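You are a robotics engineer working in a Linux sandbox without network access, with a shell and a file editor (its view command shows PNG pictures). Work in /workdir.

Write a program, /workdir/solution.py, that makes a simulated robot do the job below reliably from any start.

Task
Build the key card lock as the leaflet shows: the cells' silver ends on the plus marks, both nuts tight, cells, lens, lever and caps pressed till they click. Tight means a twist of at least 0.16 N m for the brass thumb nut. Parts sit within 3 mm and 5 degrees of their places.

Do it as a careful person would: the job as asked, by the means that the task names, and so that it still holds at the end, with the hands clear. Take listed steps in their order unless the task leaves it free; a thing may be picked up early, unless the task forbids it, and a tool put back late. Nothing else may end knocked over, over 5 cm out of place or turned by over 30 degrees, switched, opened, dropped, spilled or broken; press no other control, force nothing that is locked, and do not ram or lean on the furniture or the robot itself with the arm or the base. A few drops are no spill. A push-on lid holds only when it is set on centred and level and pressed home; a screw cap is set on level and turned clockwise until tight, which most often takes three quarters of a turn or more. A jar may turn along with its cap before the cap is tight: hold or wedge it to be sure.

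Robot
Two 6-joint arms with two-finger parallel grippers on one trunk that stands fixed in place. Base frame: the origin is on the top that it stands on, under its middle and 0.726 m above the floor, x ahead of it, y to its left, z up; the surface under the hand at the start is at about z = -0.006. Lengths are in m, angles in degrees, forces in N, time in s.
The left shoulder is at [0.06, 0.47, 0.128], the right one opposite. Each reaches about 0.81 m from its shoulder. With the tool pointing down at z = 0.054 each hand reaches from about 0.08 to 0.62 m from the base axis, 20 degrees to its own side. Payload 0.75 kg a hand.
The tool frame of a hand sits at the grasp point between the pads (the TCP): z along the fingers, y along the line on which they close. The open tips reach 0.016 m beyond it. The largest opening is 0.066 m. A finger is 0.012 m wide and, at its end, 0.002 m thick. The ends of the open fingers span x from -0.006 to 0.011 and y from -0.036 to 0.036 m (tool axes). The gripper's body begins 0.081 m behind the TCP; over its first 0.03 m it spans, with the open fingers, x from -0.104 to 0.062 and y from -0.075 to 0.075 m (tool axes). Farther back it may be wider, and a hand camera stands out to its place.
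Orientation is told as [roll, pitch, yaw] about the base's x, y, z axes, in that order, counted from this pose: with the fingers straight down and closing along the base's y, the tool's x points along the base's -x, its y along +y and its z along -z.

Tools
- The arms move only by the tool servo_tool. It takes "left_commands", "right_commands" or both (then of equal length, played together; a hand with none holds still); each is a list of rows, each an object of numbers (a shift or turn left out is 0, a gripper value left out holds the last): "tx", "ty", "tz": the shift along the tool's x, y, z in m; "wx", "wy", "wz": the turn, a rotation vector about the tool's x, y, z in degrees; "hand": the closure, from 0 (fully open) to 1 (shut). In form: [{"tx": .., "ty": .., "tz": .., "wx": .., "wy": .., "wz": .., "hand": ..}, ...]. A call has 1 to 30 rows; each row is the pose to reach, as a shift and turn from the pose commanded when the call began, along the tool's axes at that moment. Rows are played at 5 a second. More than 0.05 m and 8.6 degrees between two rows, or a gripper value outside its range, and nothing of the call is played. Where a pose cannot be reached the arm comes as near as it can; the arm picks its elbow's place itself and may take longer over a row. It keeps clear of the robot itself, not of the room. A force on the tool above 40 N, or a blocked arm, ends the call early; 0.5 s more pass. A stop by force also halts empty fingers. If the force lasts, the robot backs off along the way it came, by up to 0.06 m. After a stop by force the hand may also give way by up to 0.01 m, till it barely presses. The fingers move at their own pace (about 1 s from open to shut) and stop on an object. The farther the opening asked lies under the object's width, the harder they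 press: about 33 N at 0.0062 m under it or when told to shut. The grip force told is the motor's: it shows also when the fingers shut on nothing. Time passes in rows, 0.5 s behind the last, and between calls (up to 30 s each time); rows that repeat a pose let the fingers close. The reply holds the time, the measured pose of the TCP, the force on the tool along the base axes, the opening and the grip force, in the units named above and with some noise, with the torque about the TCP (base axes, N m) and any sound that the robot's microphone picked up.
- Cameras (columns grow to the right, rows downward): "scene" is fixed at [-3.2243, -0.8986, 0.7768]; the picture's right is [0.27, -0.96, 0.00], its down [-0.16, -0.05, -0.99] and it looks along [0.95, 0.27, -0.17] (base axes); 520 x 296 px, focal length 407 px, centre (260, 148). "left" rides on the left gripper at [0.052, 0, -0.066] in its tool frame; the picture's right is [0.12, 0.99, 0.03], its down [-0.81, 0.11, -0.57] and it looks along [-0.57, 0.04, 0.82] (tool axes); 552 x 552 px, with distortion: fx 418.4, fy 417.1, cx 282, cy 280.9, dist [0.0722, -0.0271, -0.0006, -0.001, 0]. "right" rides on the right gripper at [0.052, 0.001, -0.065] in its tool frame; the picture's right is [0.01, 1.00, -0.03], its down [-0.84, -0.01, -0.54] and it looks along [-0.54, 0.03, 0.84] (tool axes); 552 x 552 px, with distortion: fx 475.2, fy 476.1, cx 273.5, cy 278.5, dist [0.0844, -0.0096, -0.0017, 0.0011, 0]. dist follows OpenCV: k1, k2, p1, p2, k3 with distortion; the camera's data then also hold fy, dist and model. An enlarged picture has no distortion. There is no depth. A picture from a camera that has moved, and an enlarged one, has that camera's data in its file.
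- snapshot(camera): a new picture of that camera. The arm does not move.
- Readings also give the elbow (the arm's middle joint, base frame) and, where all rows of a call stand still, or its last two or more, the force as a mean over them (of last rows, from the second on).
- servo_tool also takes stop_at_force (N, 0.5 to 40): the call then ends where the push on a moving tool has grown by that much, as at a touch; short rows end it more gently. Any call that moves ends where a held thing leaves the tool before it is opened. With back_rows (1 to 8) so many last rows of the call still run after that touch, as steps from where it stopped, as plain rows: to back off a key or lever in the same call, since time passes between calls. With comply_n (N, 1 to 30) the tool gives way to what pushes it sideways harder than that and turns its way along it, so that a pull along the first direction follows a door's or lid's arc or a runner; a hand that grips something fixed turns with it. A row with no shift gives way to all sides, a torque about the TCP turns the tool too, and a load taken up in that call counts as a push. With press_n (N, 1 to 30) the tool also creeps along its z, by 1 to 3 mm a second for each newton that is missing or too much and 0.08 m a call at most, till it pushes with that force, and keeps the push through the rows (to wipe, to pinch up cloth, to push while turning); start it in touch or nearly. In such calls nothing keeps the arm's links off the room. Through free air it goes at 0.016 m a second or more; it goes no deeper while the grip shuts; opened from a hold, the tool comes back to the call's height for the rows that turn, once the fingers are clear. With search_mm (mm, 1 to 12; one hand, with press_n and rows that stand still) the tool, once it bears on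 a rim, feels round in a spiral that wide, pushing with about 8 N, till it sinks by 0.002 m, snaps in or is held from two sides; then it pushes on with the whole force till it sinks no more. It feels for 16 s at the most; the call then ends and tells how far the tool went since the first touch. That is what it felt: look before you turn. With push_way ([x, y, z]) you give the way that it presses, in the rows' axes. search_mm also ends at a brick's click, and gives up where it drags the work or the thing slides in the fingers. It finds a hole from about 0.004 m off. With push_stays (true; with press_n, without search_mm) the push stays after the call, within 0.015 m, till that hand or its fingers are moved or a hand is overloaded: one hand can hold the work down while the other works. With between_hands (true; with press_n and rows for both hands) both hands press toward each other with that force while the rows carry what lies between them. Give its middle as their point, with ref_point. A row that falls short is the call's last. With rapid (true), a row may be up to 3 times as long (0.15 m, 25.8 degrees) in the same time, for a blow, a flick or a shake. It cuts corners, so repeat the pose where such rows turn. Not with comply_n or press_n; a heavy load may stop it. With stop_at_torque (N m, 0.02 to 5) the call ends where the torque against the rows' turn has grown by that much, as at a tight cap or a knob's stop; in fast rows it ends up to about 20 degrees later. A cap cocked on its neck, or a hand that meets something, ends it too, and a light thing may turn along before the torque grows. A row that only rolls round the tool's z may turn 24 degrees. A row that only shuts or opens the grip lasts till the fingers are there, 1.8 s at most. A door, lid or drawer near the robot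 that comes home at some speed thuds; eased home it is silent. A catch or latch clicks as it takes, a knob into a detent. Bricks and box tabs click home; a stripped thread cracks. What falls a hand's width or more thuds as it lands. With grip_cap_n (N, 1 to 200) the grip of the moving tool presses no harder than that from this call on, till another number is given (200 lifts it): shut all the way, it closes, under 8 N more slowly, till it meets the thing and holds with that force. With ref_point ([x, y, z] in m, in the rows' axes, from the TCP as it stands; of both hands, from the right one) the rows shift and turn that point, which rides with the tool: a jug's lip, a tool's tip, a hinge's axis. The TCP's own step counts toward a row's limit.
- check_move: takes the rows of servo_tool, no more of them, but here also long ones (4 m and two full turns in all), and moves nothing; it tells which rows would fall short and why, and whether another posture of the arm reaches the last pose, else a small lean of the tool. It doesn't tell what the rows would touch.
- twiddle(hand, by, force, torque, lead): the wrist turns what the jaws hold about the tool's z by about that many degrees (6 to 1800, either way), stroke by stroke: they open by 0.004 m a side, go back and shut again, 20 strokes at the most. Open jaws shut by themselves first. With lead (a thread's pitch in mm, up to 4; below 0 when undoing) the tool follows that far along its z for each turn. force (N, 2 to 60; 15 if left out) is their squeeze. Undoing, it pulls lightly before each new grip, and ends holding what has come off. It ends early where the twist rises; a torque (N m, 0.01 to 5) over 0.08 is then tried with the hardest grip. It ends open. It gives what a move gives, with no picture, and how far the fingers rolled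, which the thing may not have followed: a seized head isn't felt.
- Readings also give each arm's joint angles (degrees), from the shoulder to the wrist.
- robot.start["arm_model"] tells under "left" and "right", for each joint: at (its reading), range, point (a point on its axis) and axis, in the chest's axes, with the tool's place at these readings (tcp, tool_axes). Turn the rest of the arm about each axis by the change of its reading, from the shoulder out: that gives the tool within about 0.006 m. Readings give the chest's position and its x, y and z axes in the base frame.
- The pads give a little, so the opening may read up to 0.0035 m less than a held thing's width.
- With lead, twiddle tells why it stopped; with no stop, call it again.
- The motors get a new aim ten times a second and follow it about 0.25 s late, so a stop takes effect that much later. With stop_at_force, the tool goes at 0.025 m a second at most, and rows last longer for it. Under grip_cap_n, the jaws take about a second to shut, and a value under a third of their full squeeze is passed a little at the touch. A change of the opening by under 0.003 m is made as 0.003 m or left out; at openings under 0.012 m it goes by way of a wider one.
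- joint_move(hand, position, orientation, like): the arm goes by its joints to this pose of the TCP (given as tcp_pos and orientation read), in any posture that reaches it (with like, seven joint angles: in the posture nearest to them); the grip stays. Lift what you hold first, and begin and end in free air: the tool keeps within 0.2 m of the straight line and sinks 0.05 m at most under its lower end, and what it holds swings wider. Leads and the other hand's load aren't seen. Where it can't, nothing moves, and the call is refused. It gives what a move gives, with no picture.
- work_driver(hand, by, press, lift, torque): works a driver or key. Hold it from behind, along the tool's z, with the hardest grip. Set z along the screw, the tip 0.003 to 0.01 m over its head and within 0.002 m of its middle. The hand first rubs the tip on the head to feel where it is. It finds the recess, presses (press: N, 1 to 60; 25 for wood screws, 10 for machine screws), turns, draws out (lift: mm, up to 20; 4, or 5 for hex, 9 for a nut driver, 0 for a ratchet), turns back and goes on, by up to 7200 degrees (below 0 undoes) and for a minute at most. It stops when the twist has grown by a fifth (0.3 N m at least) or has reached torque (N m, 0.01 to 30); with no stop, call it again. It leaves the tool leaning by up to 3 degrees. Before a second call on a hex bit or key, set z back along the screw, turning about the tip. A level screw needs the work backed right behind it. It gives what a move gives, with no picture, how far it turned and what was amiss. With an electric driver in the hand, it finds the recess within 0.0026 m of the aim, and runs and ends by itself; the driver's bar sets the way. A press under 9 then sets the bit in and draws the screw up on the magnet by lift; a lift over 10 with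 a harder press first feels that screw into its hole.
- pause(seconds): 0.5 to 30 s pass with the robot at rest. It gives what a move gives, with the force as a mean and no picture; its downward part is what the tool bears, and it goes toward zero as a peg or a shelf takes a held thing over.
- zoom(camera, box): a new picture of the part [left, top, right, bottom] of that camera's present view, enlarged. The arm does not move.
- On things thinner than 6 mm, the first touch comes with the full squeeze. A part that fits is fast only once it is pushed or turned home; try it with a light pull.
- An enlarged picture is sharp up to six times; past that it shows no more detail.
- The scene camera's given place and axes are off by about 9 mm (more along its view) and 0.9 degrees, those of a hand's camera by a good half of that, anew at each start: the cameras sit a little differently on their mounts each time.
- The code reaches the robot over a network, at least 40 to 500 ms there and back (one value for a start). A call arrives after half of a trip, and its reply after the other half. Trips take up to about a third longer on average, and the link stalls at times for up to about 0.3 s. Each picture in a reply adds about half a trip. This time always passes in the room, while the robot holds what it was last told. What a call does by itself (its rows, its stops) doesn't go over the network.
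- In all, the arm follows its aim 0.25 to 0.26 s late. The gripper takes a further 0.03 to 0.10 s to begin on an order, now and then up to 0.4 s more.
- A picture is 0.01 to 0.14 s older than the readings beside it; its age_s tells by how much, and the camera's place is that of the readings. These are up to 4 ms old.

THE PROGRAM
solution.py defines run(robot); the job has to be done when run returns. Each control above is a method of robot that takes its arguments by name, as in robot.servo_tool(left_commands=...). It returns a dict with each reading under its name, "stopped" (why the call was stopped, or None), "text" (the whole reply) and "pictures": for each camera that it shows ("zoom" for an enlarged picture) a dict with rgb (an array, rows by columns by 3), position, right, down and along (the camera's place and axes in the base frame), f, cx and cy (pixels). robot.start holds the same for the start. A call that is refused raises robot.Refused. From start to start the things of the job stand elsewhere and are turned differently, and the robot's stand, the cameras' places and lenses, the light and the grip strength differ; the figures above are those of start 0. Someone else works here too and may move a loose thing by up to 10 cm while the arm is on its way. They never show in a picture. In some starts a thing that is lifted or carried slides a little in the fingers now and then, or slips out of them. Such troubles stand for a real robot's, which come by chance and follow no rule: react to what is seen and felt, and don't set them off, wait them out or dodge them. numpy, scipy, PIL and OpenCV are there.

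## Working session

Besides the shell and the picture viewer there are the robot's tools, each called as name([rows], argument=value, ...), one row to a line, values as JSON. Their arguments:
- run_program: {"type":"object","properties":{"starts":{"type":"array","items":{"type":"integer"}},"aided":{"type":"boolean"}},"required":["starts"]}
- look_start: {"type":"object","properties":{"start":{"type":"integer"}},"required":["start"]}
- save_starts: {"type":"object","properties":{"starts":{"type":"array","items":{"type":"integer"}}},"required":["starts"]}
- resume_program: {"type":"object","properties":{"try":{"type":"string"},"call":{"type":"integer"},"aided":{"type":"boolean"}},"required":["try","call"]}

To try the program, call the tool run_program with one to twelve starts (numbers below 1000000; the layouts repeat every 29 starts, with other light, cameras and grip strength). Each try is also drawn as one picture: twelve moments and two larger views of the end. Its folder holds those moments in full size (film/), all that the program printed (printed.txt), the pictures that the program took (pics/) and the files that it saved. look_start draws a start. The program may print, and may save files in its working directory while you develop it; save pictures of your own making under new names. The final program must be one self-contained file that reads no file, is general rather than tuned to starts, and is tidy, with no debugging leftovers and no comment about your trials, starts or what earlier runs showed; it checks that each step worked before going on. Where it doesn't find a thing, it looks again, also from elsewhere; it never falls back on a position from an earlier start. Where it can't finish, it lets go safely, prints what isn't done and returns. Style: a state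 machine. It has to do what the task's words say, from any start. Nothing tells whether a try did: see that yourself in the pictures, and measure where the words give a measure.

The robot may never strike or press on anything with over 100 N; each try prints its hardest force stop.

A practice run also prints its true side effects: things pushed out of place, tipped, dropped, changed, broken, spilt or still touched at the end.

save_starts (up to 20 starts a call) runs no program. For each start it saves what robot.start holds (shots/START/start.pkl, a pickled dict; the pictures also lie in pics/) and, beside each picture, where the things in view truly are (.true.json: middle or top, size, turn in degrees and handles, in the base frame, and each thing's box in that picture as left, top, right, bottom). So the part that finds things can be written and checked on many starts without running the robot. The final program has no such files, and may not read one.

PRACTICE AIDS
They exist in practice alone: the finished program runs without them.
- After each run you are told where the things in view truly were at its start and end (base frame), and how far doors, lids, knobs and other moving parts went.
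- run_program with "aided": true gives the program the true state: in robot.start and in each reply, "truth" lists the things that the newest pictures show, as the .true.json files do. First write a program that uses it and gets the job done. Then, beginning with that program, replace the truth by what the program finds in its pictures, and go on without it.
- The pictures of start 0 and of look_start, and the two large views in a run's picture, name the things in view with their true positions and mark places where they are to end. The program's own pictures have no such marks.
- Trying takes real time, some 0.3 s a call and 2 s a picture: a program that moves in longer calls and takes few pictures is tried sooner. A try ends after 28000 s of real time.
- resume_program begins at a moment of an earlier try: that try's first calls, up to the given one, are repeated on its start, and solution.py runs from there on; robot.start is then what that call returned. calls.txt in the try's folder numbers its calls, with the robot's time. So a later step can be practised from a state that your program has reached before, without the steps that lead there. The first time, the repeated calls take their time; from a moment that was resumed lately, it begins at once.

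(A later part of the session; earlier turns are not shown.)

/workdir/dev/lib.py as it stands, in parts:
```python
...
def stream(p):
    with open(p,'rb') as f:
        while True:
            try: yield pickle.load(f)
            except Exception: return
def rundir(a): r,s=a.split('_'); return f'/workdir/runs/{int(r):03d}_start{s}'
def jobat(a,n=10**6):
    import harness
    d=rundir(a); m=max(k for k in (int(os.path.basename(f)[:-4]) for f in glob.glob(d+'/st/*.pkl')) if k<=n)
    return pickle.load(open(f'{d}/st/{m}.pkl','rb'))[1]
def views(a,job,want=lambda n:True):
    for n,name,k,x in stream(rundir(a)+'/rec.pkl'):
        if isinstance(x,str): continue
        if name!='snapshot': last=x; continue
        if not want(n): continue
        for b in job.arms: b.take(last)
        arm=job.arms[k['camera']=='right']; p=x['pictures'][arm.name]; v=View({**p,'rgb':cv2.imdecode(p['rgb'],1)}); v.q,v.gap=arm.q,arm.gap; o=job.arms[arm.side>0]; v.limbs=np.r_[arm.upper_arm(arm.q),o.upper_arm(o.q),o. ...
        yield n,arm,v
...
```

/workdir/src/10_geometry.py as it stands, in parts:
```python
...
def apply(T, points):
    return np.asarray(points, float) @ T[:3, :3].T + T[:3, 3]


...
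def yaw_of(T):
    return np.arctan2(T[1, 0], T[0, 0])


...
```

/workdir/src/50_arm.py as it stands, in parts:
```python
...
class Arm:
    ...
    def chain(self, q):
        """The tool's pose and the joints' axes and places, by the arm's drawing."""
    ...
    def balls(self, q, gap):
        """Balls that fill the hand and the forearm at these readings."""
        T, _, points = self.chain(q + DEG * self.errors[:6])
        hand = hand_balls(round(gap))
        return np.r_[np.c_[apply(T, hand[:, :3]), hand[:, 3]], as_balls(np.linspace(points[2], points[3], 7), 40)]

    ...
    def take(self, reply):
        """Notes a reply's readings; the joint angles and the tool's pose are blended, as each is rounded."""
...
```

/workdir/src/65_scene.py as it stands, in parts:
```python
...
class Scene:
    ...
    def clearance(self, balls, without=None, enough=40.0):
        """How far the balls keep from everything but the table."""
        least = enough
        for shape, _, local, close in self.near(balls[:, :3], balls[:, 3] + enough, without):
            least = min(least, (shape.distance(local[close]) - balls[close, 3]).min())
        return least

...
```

```bash
cd /workdir; cat src/70_plan.py; cat src/65_scene.py
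```

```text
# ---------------------------------------------------------------- planning

HOVER = 55.0
NO_POINTS = np.zeros((0, 3))


@dataclass
class Hold:
    """How a grip is taken at one place: what it costs, the part's pose, and how far the fingers open there."""
    cost: float = np.inf
    T: np.ndarray = None
    gap: float = 0.0


@dataclass
class Move:
    """One carry of a thing, either to its seat or to another place on the table."""
    cost: float = np.inf
    arm: Arm = None
    grip: Grip = None
    source: Hold = None
    target: Hold = None
    thing: Thing = None
    seat: Seat = None


def excess(value, limit, scale):
    return (max(value - limit, 0) / scale) ** 2


def posture_cost(arm, T):
    """How awkward a pose of the tool is for the arm."""
    q = arm.solve(T)
    if q is None:
        return np.inf
    q = q - DEG * arm.errors[:6]
    if np.any(q < JOINT_RANGE[0] + 4 * DEG) or np.any(q > JOINT_RANGE[1] - 4 * DEG):
        return np.inf
    _, _, elbow, twist, wrist, roll = np.abs(q) / DEG
    shunned = sum(25 * np.exp(-excess(norm(q - other), 0, 15 * DEG)) for other in arm.shunned)
    return (excess(45, elbow, 10) + excess(elbow, 150, 8) + excess(twist, 60, 20) + excess(35, wrist, 8)
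            + excess(roll, 152, 6) + shunned)


def room_cost(scene, arm, q, gap, without=None, margin=0.0):
    """How cramped the arm is at these readings."""
    balls = arm.balls(q, gap)
    balls[:, 3] += margin + 6 * (balls[:, 3] > 10)
    above = (balls[:, 2] - balls[:, 3]).min() - scene.table
    room = scene.clearance(balls, without, 5)
    return excess(5, room, 2) + excess(1, room, 0.35) + excess(0, above, 1) + excess(7, arm.own_room(q, gap), 1)


def strain(scene, arm, T, gap):
    """How awkward and cramped a pose of the tool is."""
    q = arm.joints_for(T)
    return np.inf if q is None else posture_cost(arm, T) + room_cost(scene, arm, q, gap)


class Station:
    """A thing at one pose, and the best way to take each grip on it there."""

    def __init__(self, scene, thing, T, seat=None):
        self.scene, self.thing, self.seat = scene, thing, seat
        self.poses = [T @ likeness for likeness in thing.kind.likenesses()]
        self.postures, self.hold = functools.cache(self.postures), functools.cache(self.hold)

    def tips(self, grip):
        return grip.tipped is not None and self.poses[0][2, 2] > 0.9

    def postures(self, arm, grip):
        found, height = [(np.inf, None)], self.seat.depth + 30 if self.seat else HOVER
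        for T in self.poses:
            T = T @ grip.tipped if self.tips(grip) else T
            tool = T @ grip.T
            lean = np.pi - tilt_of(tool)
            if lean < 58 * DEG and (grip.fits or not self.seat):
                found.append(((lean / (10 * DEG)) ** 1.5 + 8 * abs(tool[2, 1]) + posture_cost(arm, tool)
                              + 0.3 * posture_cost(arm, shift(z=height) @ tool), T))
        return sorted(found, key=first)

    def room(self, arm, grip, T):
        """The best opening of the fingers for a grip at one pose."""
        q, best = arm.joints_for(T @ grip.T), Hold()
        for side, cost in ((3.5, 0), (2, 1)) if self.seat else ((7, 0), (4.5, 1.5), (2.5, 5)):
            if q is not None and cost < best.cost:
                gap = min(grip.width + 2 * side, WIDEST)
                cost += room_cost(self.scene, arm, q, gap, self.thing)
                best = Hold(cost, T, gap) if cost < best.cost else best
        if q is not None:
            best.cost += excess(arm.loads(q)[1] + self.thing.kind.weight * norm(T[:2, 3] - arm.shoulder[:2]) / 1e3, 10.1, 0.2)
        above = arm.backed(T @ grip.T, HOVER)
        sight = as_balls(np.linspace(apply(T @ grip.T, PAD), (above @ arm.mount)[:3, 3], 12)[1:])
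        best.cost += 6 * (self.scene.clearance(sight, self.thing, 2) < 2)
        if (q := arm.joints_for(above)) is not None:
            best.cost += room_cost(self.scene, arm, q, 60, self.thing, 4)
        return best

    def hold(self, arm, grip):
        best = Hold()
        for cost, T in self.postures(arm, grip):
            if cost < best.cost:
                hold = self.room(arm, grip, T)
                hold.cost += cost
                best = min(best, hold, key=price)
        return best


def best_move(arms, source, target, bound=np.inf):
    """The cheapest way from one station to another, if there is one below the bound."""
    best = Move(bound)
    for grip, arm in itertools.product(source.thing.grips, arms):
        if (not source.tips(grip) and grip.cost + source.postures(arm, grip)[0][0] < best.cost
                and grip.cost + source.postures(arm, grip)[0][0] + target.postures(arm, grip)[0][0] < best.cost):
            holds = source.hold(arm, grip), target.hold(arm, grip)
            cost = grip.cost + holds[0].cost + holds[1].cost
            best = min(best, Move(cost, arm, grip, *holds, source.thing, target.seat), key=price)
    return best if best.arm else Move()


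def free_places(scene, arms, thing, rest):
    """Stations on the table where the thing could be put down with room all round, and that an arm reaches well."""
    grid = np.array([(x, y, scene.table + 12) for x in range(70, 481, 20) for y in range(-440, 441, 20)])
    room = np.minimum(scene.room(grid, 110, thing), scene.inland(grid))
    left, right = (np.abs(norm(grid[:, :2] - arm.shoulder[:2], axis=1) - 350) for arm in arms)
    for far in (np.maximum(left, right), *((left, right) if thing.place[1] > 0 else (right, left))):
        worth = room - np.square(np.maximum(far - 100, 0) / 14)
        for _ in range(2):
            point = grid[np.argmax(worth)]
            worth[norm(grid - point, axis=1) < 90] = -np.inf
            for yaw in thing.kind.yaws(45 * DEG) if rest[2, 2] > 0.9 else np.arange(0, TURN, 45 * DEG):
                T = pose(rot(Z * yaw), (*point[:2], scene.table)) @ rest
                if scene.clearance(as_balls(apply(T, thing.kind.shape.core)), thing) > 15:
                    yield Station(scene, thing, T)


def plan_move(scene, arms, thing, seat, detour_cost):
    """The next carry that gets the thing to its seat: straight there, or first to a place for another grip."""

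    def via(source, layers, bound):
        if not layers:
            return best_move(arms, source, target, bound)
        best = Move()
        for stop in layers[0]:
            move = best_move(arms, source, stop, bound - detour_cost * len(layers))
            if move.arm:
                move.cost += detour_cost + via(stop, layers[1:], bound - move.cost - detour_cost).cost
                best = min(best, move, key=price)
                bound = min(bound, best.cost - 1.5)
        return best

    kind, layers = thing.kind, []
    start, target = Station(scene, thing, thing.T), Station(scene, thing, scene.lock @ seat.T, seat)
    if kind.name == "cover" and thing.perched and (tilt_of(thing.T) > 4 * DEG or thing.place[2] > scene.table + 12):
        ways = [Station(scene, thing, seat.origin @ shift(y=y)) for y in (0, 12, -12)]
        return min((best_move(arms, start, way) for way in ways), key=price)
    chosen = via(start, layers, np.inf)
    rests = [rest for rest in kind.rests if rest is kind.rests[0] or rest[2, :3] @ thing.T[2, :3] > 0.8]
    if kind.odd_grips and kind.axis[2]:
        rests += [kind.lying(angle, thing.T) for angle in (np.pi / 2, np.pi) if tilt_of(thing.T) > angle - 40 * DEG]
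    for rest in rests:
        if chosen.cost > detour_cost * (len(layers) + 1):
            layers.insert(0, list(free_places(scene, arms, thing, rest)))
            chosen = min(chosen, via(start, layers, chosen.cost), key=price)
    return chosen


def raised(arm, q, height):
    """Readings that put the tool higher up, and nearer to the shoulder where it must be."""
    T = arm.true_pose(q)
    inward = unit((arm.shoulder - T[:3, 3]) * (1, 1, 0))
    for pull in (0, 40, -40, 90, -90, 160):
        there = shift(*pull * inward + height * Z) @ T
        if posture_cost(arm, there) < 12 and (found := arm.joints_for(there)) is not None:
            return found
    return tucked(q)


def tucked(q):
    """Readings with the hand drawn in high above the table, on the same side and with the same roll."""
    return np.r_[q[0], np.array([-20, 105, 0, 95]) * DEG, q[5]]


def passing_room(scene, arm, q, load):
    """How far the arm and its load (points of the tool) keep from everything at these readings."""
    balls = np.r_[arm.balls(q, arm.gap), as_balls(apply(arm.true_pose(q), load))]
    above = (balls[:, 2] - balls[:, 3]).min() - scene.table
    return min(scene.clearance(balls, None, 25), above, arm.own_room(q, arm.gap) + 10)


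def way_between(a, b):
    """Readings after a and up to b, so close together that nothing fits between them."""
    return np.linspace(a, b, 3 + int(norm((b - a) * (500, 500, 400, 250, 250, 180)) / 25))[1:]


def may_hurry(scene, arm, q):
    """Whether the way to q is clear even if the shoulder, which bears most, falls behind the other joints."""
    path = way_between(arm.q, q)
    behind = np.minimum(arm.q[1] - path[:, 1], 2 * (path[:, 1] - q[1]))
    behind = np.minimum(behind, 3 * DEG * (arm.loads(arm.q)[1] - 6))
    return all(passing_room(scene, arm, here + lag * SHOULDER, NO_POINTS) > 12
               for here, lag in zip(path, behind) if lag > 0)


def plan_route(scene, arm, q, load):
    """The room to spare, and readings to pass, on a way to q that keeps the arm and its load clear of things."""

    def routes():
        yield []
        for height in (50, 110, 190):
            ends = [raised(arm, end, height) for end in (arm.q, q)]
            yield from (ends[:1], ends[1:], ends)
            yield [ends[0], tucked(arm.q), tucked(q), ends[1]]
            yield [ends[0], *(np.r_[-arm.side * 20 * DEG, tucked(end)[1:]] for end in (arm.q, q)), ends[1]]

    start, end = (passing_room(scene, arm, here, load) - 2 for here in (arm.q, q))
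    best = -np.inf, []
    for route in routes():
        path = np.vstack([way_between(a, b) for a, b in itertools.pairwise([arm.q, *route, q])])
        spare = np.inf
        for k, here in enumerate(path):
            needed = min(18, start + 2 * k, end + 2 * (len(path) - k - 2))
            spare = min(spare, passing_room(scene, arm, here, load) - needed)
            if spare < best[0]:
                break
        best = max(best, (spare, [*route, q]), key=first)
        if spare > 0:
            break
    note("   route", len(best[1]) - 1, best[0])
    return best


# ---------------------------------------------------------------- the scene

GLARE = np.array([0.15, -0.1])
PLAUSIBLE = 0.42


@dataclass(eq=False)
class Thing:
    """Something loose, with a merit and a pose for each kind that it may be. Perched, it may lie anyhow."""
    T: np.ndarray
    kind: Kind = None
    guesses: dict = field(default_factory=dict)
    examined: bool = False
    perched: bool = False

    @property
    def place(self):
        return self.T[:3, 3]

    @property
    def grips(self):
        return self.kind.grips + self.kind.odd_grips * self.perched

    @property
    def score(self):
        return self.guesses[self.kind][0]

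    @property
    def sure(self):
        others = [score for kind, (score, _) in self.guesses.items() if kind is not self.kind]
        return self.score > max(others, default=0.46) + 0.14

    @property
    def weight(self):
        return (self.score - 0.35) * np.sqrt(len(self.kind.shape.points))

    def displaces(self, other, eye):
        """Whether the other thing lies inside this one, or is doubtful and hidden behind it."""
        back, shape = inv(self.T), self.kind.shape
        core = apply(back @ other.T, other.kind.shape.core)
        return (norm(self.place - other.place) < 9 or (shape.distance(core) < 0).mean() > 0.12
                or not other.sure and shape.hides(core, apply(back, eye), 3).mean() > 0.5)


class Scene:
    """What is known of the table and of everything on it."""

    def __init__(self, lock, scale, bay_turns):
        self.lock, self.scale = lock, scale
        self.table = lock[2, 3] + TABLE_Z * scale
        self.body = lock_shape(bay_turns).scaled(scale)
        self.kit = make_kit(scale)
        self.seats = make_seats(self.kit, scale, bay_turns)
        self.fixtures = [(stand_shape(), np.eye(4)), (walls_shape(), lock)]
        self.cartons, self.things = [], []

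    def assembly(self, without=None):
        """The lock and the parts in it, as (shape, pose) pairs."""
        return [(self.body, self.lock)] + [(seat.kind.shape, self.lock @ seat.found)
                                           for seat in self.seats if seat.found is not None and seat is not without]

    def built(self, without=None):
        """The same as one shape in the lock's frame."""
        whole = Shape()
        for shape, T in self.assembly(without):
            whole.join(shape, inv(self.lock) @ T)
        return whole

    def solids(self, without=None):
        loose = [(thing.kind.shape, thing.T) for thing in self.things if thing is not without]
        return self.fixtures + self.cartons + self.assembly() + loose

    def near(self, points, reach, without=None):
        """The solids that may lie within reach of the points, each with the points in its frame and a mask of them."""
        for shape, T in self.solids(without):
            local, (low, high) = apply(inv(T), points), shape.bounds
            close = np.maximum(low - local, local - high).max(1) < reach
            if close.any():
                yield shape, T, local, close

    def clearance(self, balls, without=None, enough=40.0):
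        """How far the balls keep from everything but the table."""
        least = enough
        for shape, _, local, close in self.near(balls[:, :3], balls[:, 3] + enough, without):
            least = min(least, (shape.distance(local[close]) - balls[close, 3]).min())
        return least

    def room(self, points, reach, without=None):
        """How far each point is from the nearest solid, up to the reach."""
        room = np.full(len(points), float(reach))
        for shape, _, local, close in self.near(points, reach, without):
            room[close] = np.minimum(room[close], shape.distance(local[close]))
        return room

    def inland(self, points):
        """How far within the table's edges the points are."""
        local = apply(inv(self.lock), points)[..., :2]
        return np.minimum(local - TABLE_EDGES[0], TABLE_EDGES[1] - local).min(-1)

    def screens(self, view, point, reach, without=None):
        """The solids that may hide something within reach of the point."""
        return [found[:2] for found in self.near(np.linspace(point, view.camera[:3, 3], 20), reach, without)]

    # Recognising things.

    def off_colour(self, view, kind, T):
        """A penalty for a colour that neither is the kind's nor comes from glare on it."""
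        a = np.linspace(0, TURN, 60)
        around = T[:3, 3] + np.c_[np.cos(a), np.sin(a), 0 * a] * np.tile([35, 50, 70], 20)[:, None]
        table = view.colours(around[view.sees(around)])
        if len(table) < 4 or kind.name == "cell" and self.reversed(view, T):
            return 0.4
        blue = table[:, 1] - table[:, 0]
        own = view.colours(apply(T, kind.shape.core if kind.patch is None else kind.patch))
        colour = np.median(own, 0) - np.median(table[blue >= np.median(blue)], 0)
        hue, seen = kind.colour[:2] - GLARE, np.maximum(colour[:2], -0.8) - GLARE
        strength = np.clip(seen @ hue / (hue @ hue + 1e-6), 0.45, 1.3)
        brighter = colour[2] - kind.colour[2]
        blemish = 0 if kind.patch is None else own[2, 2] - own[:, 2].mean()
        misses = (norm(seen - strength * hue) / (0.06 + 0.1 * norm(hue)), brighter / (0.5 if brighter > 0 else 0.3),
                  blemish / 0.12)
        return min(0.02 * norm(misses) ** 2, 0.35)

    def reversed(self, view, T):
        """Whether a cell at this pose has its silver end where the orange one should be."""
        orange = self.kit["cell"].patch
        ends = [np.median(view.colours(apply(T, end)), 0) for end in (orange, -orange)]
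        return (ends[0] - ends[1]) @ (1, -1, 0) < 0

    def merit(self, view, kind, score, T, screens):
        """How likely it is that a part is there, from its edges' score, its colour and how much of it is in sight."""
        in_sight = view.sees(apply(T, kind.shape.core), screens).mean()
        return 0.3 + (score + 0.35 - kind.clarity - self.off_colour(view, kind, T)) * in_sight ** 2

    def judge(self, view, point, kinds, earlier=()):
        """The merit and pose of each kind, as it would lie over this point of the table or as guessed earlier."""
        screens, sigma, guesses = self.screens(view, point, 25), spread(5, 1.5, 0.5, 10), {}
        for kind in kinds:
            yaws = kind.yaws((8 if kind.name == "lever" else 15) * DEG)
            poses = [pose(rot(Z * yaw), (*point[:2], self.table)) @ rest for yaw in yaws for rest in kind.rests]
            reach = (10 + kind.shape.bounds[1][:2].max()) * view.focal[0] / norm(point - view.camera[:3, 3])
            found = view.find(kind.shape, poses, reach, sigma, keep=min(6, 2 * len(poses)))
            if kind in earlier:
                found.append(view.track(kind.shape, earlier[kind][1], level(earlier[kind][1]), sigma, screens, 30))
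            if max(map(first, found)) < kind.clarity - 0.4:
                continue
            _, T = max(((self.merit(view, kind, score, T, screens), T) for score, T in found), key=first)
            turns = [turn(Z * yaw, T[:3, 3]) @ T for yaw in (yaws if T[2, 2] > 0.9 else [0])]
            starts = [T] + sorted(turns[1:], key=lambda T: view.agreement(kind.shape, T))[-2:]
            tried = [view.track(kind.shape, T, level(T), sigma, screens) for T in starts]
            guesses[kind] = max(((self.merit(view, kind, score, T, screens), T) for score, T in tried), key=first)
        return {kind: guess for kind, guess in guesses.items() if guess[0] > PLAUSIBLE}

    def spots(self, view):
        """Places on the table where the picture has edges of all directions that nothing known accounts for."""
        cell = 6
        pixels = np.dstack(np.meshgrid(*(np.arange(cell // 2, size, cell) for size in (view.width, view.height))))
        rays, eye = view.rays(pixels) @ view.camera[:3, :3].T, view.camera[:3, 3]
        points = eye + rays * (self.table + 6 - eye[2]) / np.minimum(rays[..., 2:], -0.05)
        free = (self.inland(points) > 0) & (norm(points - eye, axis=-1) < min(520, 2.1 * (eye[2] - self.table)))
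        free[free] = view.sees(points[free] - 5 * Z, self.solids(), grow=5)
        blur = 8 * view.focal[0] / (eye[2] - self.table) / cell
        corner = view.corners(free, blur)
        peak = (corner == cv2.dilate(corner, np.ones((int(3 * blur) | 1,) * 2))) & (corner > 0.03) & free
        return points[peak][np.argsort(-corner[peak])][:14]

    def wanted(self):
        """The kinds of the things that should lie on the table, each as often as it is there."""
        return [seat.kind for seat in self.seats if seat.found is None] + [self.kit["holder"]]

    def certain(self, thing):
        """Whether the thing is sure, and there are no more such things than there should be."""
        alike = sum(other.sure for other in self.things if other.kind is thing.kind)
        return thing.sure and alike <= self.wanted().count(thing.kind)

    def scan(self, view, focus=None, wary=False):
        """Brings the loose things up to date with a picture. The thing in focus is judged afresh;
        if wary, nothing is taken for certain."""
        kinds = [kind for kind in dict.fromkeys(self.wanted()) if kind.scattered]
        for thing in list(self.things):
            if thing.kind.scattered and not thing.perched and thing in self.things:
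                self.revisit(view, thing, kinds, thing is focus, wary)
        for point in self.spots(view):
            apart = all(norm((thing.place - point)[:2]) > 16 for thing in self.things)
            if apart and view.sees(point[None], self.solids(), grow=6)[0]:
                self.add(view, Thing(shift(*point), None, self.judge(view, point, kinds)))
        self.name_things()
        self.find_spindle(view)

    def revisit(self, view, thing, kinds, afresh, wary):
        """Judges a thing again if it is doubtful, and forgets it if it is gone."""
        if not afresh:
            shape, screens = thing.kind.shape, self.screens(view, thing.place, 40, thing)
            if (norm(thing.place - view.camera[:3, 3]) > 480 or not view.sees(apply(thing.T, shape.corners)).all()
                    or view.sees(apply(thing.T, shape.core), screens).mean() < 0.95):
                return
            score, _ = view.track(shape, thing.T, level(thing.T), spread(3, 1, 0.5, 5), screens, 8)
            afresh = score < thing.kind.clarity - 0.3
            if self.certain(thing) and not (afresh or wary):
                return
        self.things.remove(thing)
        guesses = self.judge(view, self.anchor(thing), kinds, thing.guesses)
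        to_beat = thing.score if thing.kind in guesses else min(thing.score, 0.58)
        if afresh or any(score > to_beat for score, _ in guesses.values()):
            thing.guesses = guesses
        self.add(view, thing)

    def refine_neighbours(self, view, focus):
        """Notes more exactly where the things next to the one in focus lie."""
        for thing in self.things:
            if thing is not focus and thing.kind.scattered and norm(thing.place - focus.place) < 60:
                shape, screens = thing.kind.shape, self.screens(view, thing.place, 40, thing)
                score, T = view.track(shape, thing.T, level(thing.T), spread(4, 1.5, 0.5, 5), screens, 40)
                if score > thing.kind.clarity - 0.2 and view.sees(apply(T, shape.core), screens).mean() > 0.5:
                    thing.T, thing.guesses[thing.kind] = T, (thing.score, T)

    @staticmethod
    def anchor(thing):
        return apply(thing.T, 18 * Z * (thing.kind.name == "lever"))

    def add(self, view, thing):
        """Notes a thing, unless it is of no kind or a likelier one takes up its room."""
        if not thing.guesses:
            return
        thing.kind = max(thing.guesses, key=lambda kind: thing.guesses[kind][0])
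        thing.T = thing.guesses[thing.kind][1]
        rivals = [other for other in self.things if other.kind.scattered and thing.displaces(other, view.camera[:3, 3])]
        if all(thing.weight > other.weight for other in rivals):
            self.things = [other for other in self.things if other not in rivals] + [thing]

    def name_things(self):
        """Shares the wanted kinds out among the things, so that they fit best."""
        wanted = self.wanted()
        gain = np.array([[thing.guesses[kind][0] - PLAUSIBLE if kind in thing.guesses else 0 for kind in wanted]
                         for thing in self.things]).reshape(-1, len(wanted))
        for row, column in zip(*linear_sum_assignment(gain, maximize=True)):
            if gain[row, column] > 0:
                thing = self.things[row]
                thing.kind, thing.T = wanted[column], thing.guesses[wanted[column]][1]

    def named(self, name):
        return sorted((thing for thing in self.things if thing.kind.name == name), key=lambda thing: -thing.score)

    def expect(self, kind, T, perched=False):
        self.things.append(Thing(T, kind, {kind: (0.7, T)}, True, perched))

    def put(self, kind, score, T):
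        """Notes where the only thing of its kind is."""
        thing = next(iter(self.named(kind.name)), None)
        if thing is None:
            self.things.append(thing := Thing(T, kind))
        thing.T, thing.guesses = T, {kind: (score, T)}

    def find_spindle(self, view):
        """Looks for the spindle in its holder; once it is known to be there, only from close by."""
        kind, holders = self.kit["spindle"], self.named("holder")
        if kind.scattered or kind not in self.wanted():
            return
        self.things = [thing for thing in self.things if thing.kind is not kind or thing.perched
                       or any(norm(holder.place - thing.place) < 12 for holder in holders)]
        for holder in holders:
            T, known = shift(*holder.place + 4 * self.scale * Z), self.named("spindle")
            far = norm(holder.place - view.camera[:3, 3])
            if view.sees(apply(T, kind.shape.corners)).all() and (
                    not known or far < 250 and norm(holder.place - known[0].place) < 12):
                screens, sigma = [(holder.kind.shape, holder.T)], spread(0.7, 1, 1.5, 10)
                tried = [view.track(kind.shape, T @ turn(Z * a * DEG), T, sigma, screens) for a in range(0, 90, 15)]
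                score, T = max(tried, key=first)
                if score > 0.35:
                    self.put(kind, score + 0.1, T)

    def find_cover(self, views, near, reach):
        """Looks for the cover within reach pixels of a pose, lying either way round."""
        kind, screens, found = self.kit["cover"], self.assembly()[:1], []
        poses = [pose(rot(Z * (yaw_of(near) + a * DEG)), (*near[:2, 3], self.table)) for a in range(-39, 40, 3)]
        for view in views:
            for _, rough in view.find(kind.shape, poses, reach, spread(20, 2, 0.5, 5), cell=8, keep=5):
                for T in (rough, rough @ turn(Z * np.pi)):
                    score, T = view.track(kind.shape, T, T, spread(3, 1, 0.4, 2), screens)
                    found.append((self.merit(view, kind, score, T, screens), T))
        score, T = max(found, key=first)
        note("cover", np.array(sorted(map(first, found))))
        if score > PLAUSIBLE:
            self.put(kind, score, T)

    def find_leaflet(self, views):
        """Notes the leaflet, which stands behind the lock, at the size and pose that the views agree on best."""
        poses = [self.lock @ pose(rot(Z * a * DEG), (0, 225, TABLE_Z * self.scale + 2)) for a in range(-27, 28, 3)]
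        points, found = apply(poses[9], leaflet_shape().points), []
        views = sorted(views, key=lambda view: -view.sees(points).sum())[:6]
        for view in views[:3]:
            rough = [view.find(leaflet_shape().scaled(size), poses, 130, spread(30, 3, 1, 5), cell=8, keep=2)[0]
                     for size in (0.98, 1.03, 1.08)]
            T = max(rough, key=first)[1]
            T = pose(rot(Z * yaw_of(T)), (*T[:2, 3], poses[0][2, 3]))
            for size in np.arange(0.94, 1.13, 0.015):
                shape = leaflet_shape().scaled(size)
                _, fitted = view.find(shape, [T], 24, spread(15, 0.5, 0.3, 3), keep=1)[0]
                found.append((np.mean([other.agreement(shape, fitted) for other in views[:4]]), shape, fitted))
        note("leaflet", max(found, key=first)[0], max(found, key=first)[2][:3, 3])
        self.fixtures[2:] = [max(found, key=first)[1:]]

    def find_cartons(self, views):
        """Boxes round the wide places that look brown, in all views, both on the table and at a carton's height."""
        cell, top = 4, self.table + 58
        x, y = np.arange(-680, 680, cell), np.arange(-100, 460, cell)
        mask = np.ones((len(y), len(x)), np.uint8)
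        for z in (self.table + 4, top):
            points = apply(self.lock, np.stack(np.meshgrid(x, y, [z - self.lock[2, 3]]), -1).reshape(-1, 3))
            seen, brown = np.zeros((2, len(points)))
            for view in views:
                shown = view.sees(points, self.fixtures)
                red, blue, bright = view.colours(points[shown]).T
                seen[shown] += 1
                brown[shown] += red - blue > (np.where(bright > 5.2, 0.2, 0.38) if z == top else 0.03)
            mask &= (brown > (0.7 if z == top else 0.55) * seen - (z < top) * 0.1).reshape(mask.shape)
        mask = cv2.morphologyEx(mask, cv2.MORPH_CLOSE, np.ones((3, 3))) & (self.inland(points) > -8).reshape(mask.shape)
        mask = cv2.morphologyEx(mask, cv2.MORPH_OPEN, cv2.getStructuringElement(cv2.MORPH_ELLIPSE, (19, 19)))
        self.cartons = []
        for outline in cv2.findContours(mask, cv2.RETR_EXTERNAL, cv2.CHAIN_APPROX_SIMPLE)[0]:
            (u, v), sides, angle = cv2.minAreaRect(outline)
            a, b = np.array(sides) * cell / 2 + 2
            T = pose(rot(Z * angle * DEG), (x[0] + cell * u, y[0] + cell * v, top - self.lock[2, 3]))
            self.cartons.append((Shape().box(-a, a, -b, b, -58, 8), self.lock @ T))
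```

```bash
cd /workdir; cat src/40_lock.py; cat dev/t_wall.py; cat runs/046_start141/calls.txt | sed -n 90,96p | cut -c1-400
```

```text
# ---------------------------------------------------------------- the kit
# The lock's frame lies on the middle of its plate: x runs from the cells to the lever, z is up.
# A part's frame lies on its underside and has the lock's axes once the part is fitted.

TABLE_Z, TABLE_EDGES = -32.8, np.array([[-650, -352], [638, 445]])
STUD_X, HUB_X, KEY_X, MOTOR_X, BOARD_X = 162.5, 82.5, 122.5, 40.5, -1.5
BAYS = [(x, y) for x in (-119.5, -61.5) for y in (16.0, -16.0)]


def bay_shape():
    """The print on the floor of a cell's bay; its plus mark is at +x."""
    s = Shape(2.0)
    for k in (-1, 1):
        s.line((-22.2, 5 * k, 2.3), (19.3, 5 * k, 2.3)).line((19.3, 5 * k, 2.3), (19.3, 2 * k, 2.3))
        s.line((19.3, 2 * k, 2.3), (22.1, 2 * k, 2.3))
        for j in (-1, 1):
            corner = (13.7 + 0.7 * j, 0.7 * k, 2.3)
            s.line(corner, (13.7 + 3.8 * j, 0.7 * k, 2.3)).line(corner, (13.7 + 0.7 * j, 3.8 * k, 2.3))
    for x, half in ((-22.2, 5), (8.1, 5), (22.1, 2)):
        s.line((x, -half, 2.3), (x, half, 2.3))
    return s


def body_shape():
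    """The block with the bare lock plate on it."""
    s = Shape(3.0).box(-196, 196, -47.6, 47.6, TABLE_Z, -3.5).box(-172, 172, -25.9, 25.9, -3.5, 0, "t")
    s.box(-148.5, -32.5, -26, 26, 0, 2.3, "")
    for x0, x1 in ((-148.5, -145.9), (-93.1, -87.9), (-35.1, -32.5)):
        s.box(x0, x1, -26, 26, 0, 12.5, "t")
    for x in (-148.5, -32.5):
        s.line((x, -26, 0), (x, 26, 0))
    for (x, y), dx, dy in itertools.product(BAYS, (-18, 18), (-8.8, 8.8)):
        s.box(x + dx - 2.9, x + dx + 2.9, y + dy - 1.2, y + dy + 1.2, 2.3, 8.7, "ts")
    s.pitch = 2.0
    for k in (-1, 1):
        s.tube(6, 0, 23.5, at=shift(k * STUD_X)).tube(3, 23.5, 38.4, at=shift(k * STUD_X), edges="ts")
        s.circle(4.9, -1.9, shift(k * 188.2))
        peg = shift(BOARD_X + k * 19, 17)
        s.tube(4.2, 0, 3.7, at=peg).tube(2, 3.7, 9.2, at=peg, edges="ts")
    s.box(BOARD_X - 20, BOARD_X + 20, -21, -15, 0, 3.7)
    x0, x1, y = MOTOR_X - 13, MOTOR_X + 13, 24
    for inset, z in ((0, 0), (0, 6), (1.4, 6), (2.6, 4.75), (2.6, 0)):
        s.rect(x0 + inset, x1 - inset, inset - y, y - inset, z)
        if inset and z:
            for wall in ((x0, x0 + inset, -y, y), (x1 - inset, x1, -y, y), (x0, x1, -y, inset - y), (x0, x1, y - inset, y)):
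                s.box(*wall, 0, z, "")
    for x, radius, bore, top, gap in ((HUB_X, 18, 12.9, 5.9, 0.3), (KEY_X, 12, 8.95, 7.8, 0)):
        at = shift(x)
        s.tube(radius, 0, top, bore + 1, at, gap=gap).tube(radius, 0, top - 1, bore, at, "")
        s.circle(bore + 1, top, at, gap).circle(bore, top - 1, at, gap).circle(bore, 0, at, gap)
    return s


def lock_shape(bay_turns=()):
    s = body_shape()
    for (x, y), yaw in zip(BAYS, bay_turns):
        s.join(bay_shape(), pose(rot(Z * yaw), (x, y, 0)))
    return s


from lib import *
ims=[]
for a in '21_100 21_103 16_28 16_0'.split():
    n0=min(k for k in (int(os.path.basename(f)[:-4]) for f in glob.glob(rundir(a)+'/st/*.pkl')) if k>0); job=jobat(a,n0); sc=job.scene
    x,z=np.arange(-1100,-400,2),np.arange(200,-200,-2)
    P=apply(sc.lock,np.stack(np.meshgrid(x,[465],z,indexing='ij'),-1).reshape(-1,3))
    Q=apply(sc.lock,np.linspace((-900,465,0),(-650,465,0),20))
    V=sorted((v for n,_,v in views(a,job,lambda n:45<n<=n0)),key=lambda v:-v.sees(Q).sum())[:3]
    for v in V:
        C=np.zeros((len(P),3),np.uint8); s=v.sees(P); u,w=v.project(apply(inv(v.camera),P[s])).T; C[s]=v.rgb[w.astype(int),u.astype(int)][:,::-1]
        im=np.ascontiguousarray(C.reshape(len(x),len(z),3).transpose(1,0,2)); im[::5,::50]=(0,0,255); cv2.putText(im,a+str(apply(inv(sc.lock),v.camera[:3,3]).round()),(3,14),0,.5,(0,255,255),1); ims.append(im)
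sheet(ims,3)
90 149.4 s snapshot
91 152.2 s joint_move
92 152.6 s snapshot
93 155.3 s joint_move
94 158.3 s joint_move
95 159.8 s servo_tool
96 162.3 s joint_move
```

View /workdir/runs/046_start141/film.png

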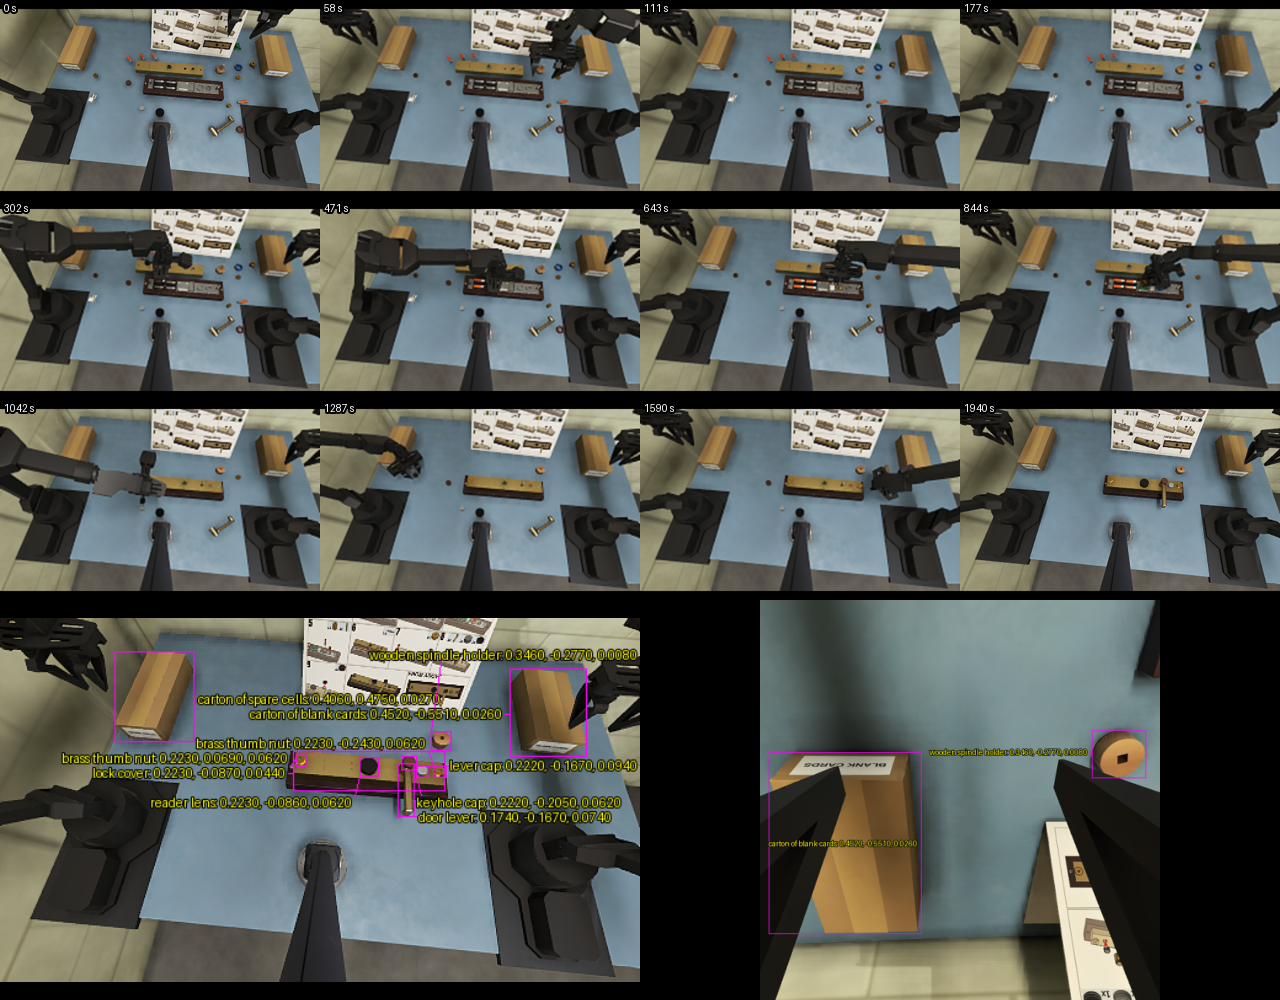

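```bash
cd /workdir/dev; grep -n -A8 "def walls_shape\|def stand_shape" ../src/45_parts.py; cat > t_tmp.py <<'E'
from lib import *
import harness
job=jobat('46_141',150); sc=job.scene; arm=job.arms[0]
print(sc.lock[:3,3],yaw_of(sc.lock)/DEG,arm.errors[:6],arm.shoulder)
for n,name,k,x in stream(rundir('46_141')+'/rec.pkl'):
    if n==93:
        arm.take(x); print(x['text'][:600]); print(x['left_elbow'])
        b=arm.balls(arm.q,66); print(apply(inv(sc.lock),b[-7:,:3])); print(sc.clearance(b,None,100)); break
# the farthest that any elbow went towards the side walls without a stop, over all runs
for d in sorted(glob.glob('/workdir/runs/0[34][0-9]_*')):
    a=d.split('/')[-1].replace('start','').lstrip('0')
    try: job=jobat(a); sc=job.scene
    except Exception as e: continue
    if sc is None or abs(sc.lock[1,3])<30: continue
    ex=[0,0]
    for n,name,k,x in stream(d+'/rec.pkl'):
        if isinstance(x,str) or name=='snapshot': continue
        if n>400: break
        for i,arm in enumerate(job.arms):
            arm.take(x); e=apply(inv(sc.lock),arm.chain(arm.q+DEG*arm.errors[:6])[2][2]); ex[i]=max(ex[i],abs(e[0]))
    print(a,sc.lock[:2,3].round(),round(yaw_of(sc.lock)/DEG),np.round(ex))
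E
python t_tmp.py
```

```text
79:def stand_shape():
80-    """The robot's own feet and camera pole, in the base frame."""
81-    s = Shape().tube(52, -15, 72, edges="").tube(26, 0, 700, at=turn(-Y * 7 * DEG), edges="")
82-    for y in (-470, 470):
83-        s.tube(92, -15, 14, at=shift(60, y), edges="").tube(72, 0, 95, at=shift(60, y), edges="")
84-        s.box(-150, 60, y - 75, y + 75, -15, 70, "")
85-    return s
86-
87-
88:def walls_shape():
89-    """The walls behind the table and to its left, in the lock's frame."""
90-    return Shape().box(-1200, 1200, 452, 900, -200, 900, "").box(-1200, -770, -900, 900, -200, 900, "")
91-
92-
[221.22 -84.37  30.51] -90.01256930341884 [-0.57  0.62  0.06  2.51  1.17  2.43] [ 60.  470.  127.9]
clock: 155.3
left_tcp_pos: [0.0902, 0.3782, 0.2613]
left_orientation: [-2.1, 8.9, -60.8]
left_ft_force: [-0.2, -0.1, 0.9]
left_ft_torque: [0.08, 0.02, -0.02]
left_finger_gap: 0.066
left_gripper_force: 0.1
left_joint angles: [66.0, -43.8, 0.0, 119.8, 3.1, 112.7, 6.3]
left_elbow: [-0.0071, 0.62, 0.386]
right_tcp_pos: [0.2509, -0.4464, 0.2299]
right_orientation: [-1.8, 0.7, 1.7]
right_ft_force: [0.3, 0.6, 0.0]
right_ft_torque: [0.01, 0.06, 0.01]
right_finger_gap: 0.066
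right_gripper_force: 0.0
right_joint angles: [8.8, -31.1, 0.0, 118.4, -1.7, 93.6, 7.0]
right_elbow: [-0.0429, -0.486, 0.416]
the 
[-0.0071, 0.62, 0.386]
[[-702.88 -225.83  356.86]
 [-658.26 -206.46  368.41]
 [-613.63 -187.09  379.96]
 [-569.01 -167.72  391.51]
 [-524.38 -148.35  403.06]
 [-479.76 -128.98  414.61]
 [-435.13 -109.61  426.16]]
27.117453622738253
30_100 [285.  95.] -98 [386. 620.]
31_105 [284. -51.] -89 [660. 538.]
31_106 [317. -89.] -88 [644. 511.]
31_108 [240.  52.] -102 [520. 713.]
31_109 [ 297. -142.] -92 [693. 514.]
31_110 [295.  38.] -94 [540. 664.]
31_111 [ 242. -103.] -87 [647. 519.]
31_112 [220. -85.] -90 [702. 506.]
33_109 [ 297. -142.] -92 [692. 516.]
33_110 [295.  38.] -94 [541. 663.]
33_112 [220. -84.] -90 [700. 532.]
33_113 [306. -37.] -90 [657. 593.]
33_114 [281.  98.] -97 [496. 746.]
33_115 [245.  56.] -105 [477. 700.]
33_116 [281.  55.] -96 [518. 729.]
33_117 [275.  40.] -101 [529. 697.]
34_109 [ 298. -142.] -92 [692. 516.]
34_117 [275.  40.] -101 [532. 695.]
34_118 [265.  93.] -81 [567. 686.]
34_119 [213. -35.] -80 [698. 529.]
34_120 [ 241. -103.] -92 [684. 548.]
34_122 [242.  66.] -93 [547. 693.]
34_123 [257.  47.] -104 [496. 682.]
35_117 [276.  40.] -101 [530. 696.]
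35_120 [ 241. -103.] -92 [684. 549.]
35_124 [294.  97.] -99 [494. 778.]
35_125 [306. -31.] -84 [651. 523.]
35_127 [268.  88.] -94 [542. 749.]
35_128 [278.  57.] -80 [601. 638.]
36_127 [268.  88.] -94 [325. 596.]
37_127 [268.  88.] -94 [376. 596.]
38_125 [306. -31.] -84 [550. 417.]
39_129 [285.  95.] -98 [480. 729.]
39_131 [283.  37.] -92 [595. 678.]
39_132 [257. -44.] -79 [707. 510.]
39_134 [286. -51.] -89 [680. 592.]
39_135 [317. -89.] -88 [698. 508.]
40_135 [317. -89.] -88 [590. 453.]
41_131 [283.  37.] -92 [440. 534.]
43_137 [240.  53.] -102 [518. 703.]
43_138 [ 295. -143.] -92 [652. 490.]
43_139 [295.  37.] -94 [593. 662.]
43_140 [ 242. -103.] -87 [657. 520.]
45_139 [295.  37.] -94 [456. 545.]
46_141 [221. -84.] -90 [703. 541.]
46_142 [306. -37.] -90 [670. 610.]
46_143 [281.  98.] -97 [501. 739.]
46_144 [246.  55.] -105 [509. 704.]
46_145 [281.  54.] -97 [513. 701.]
46_146 [274.  40.] -101 [486. 674.]
46_147 [265.  93.] -81 [560. 694.]
46_148 [213. -35.] -80 [664. 537.]
```

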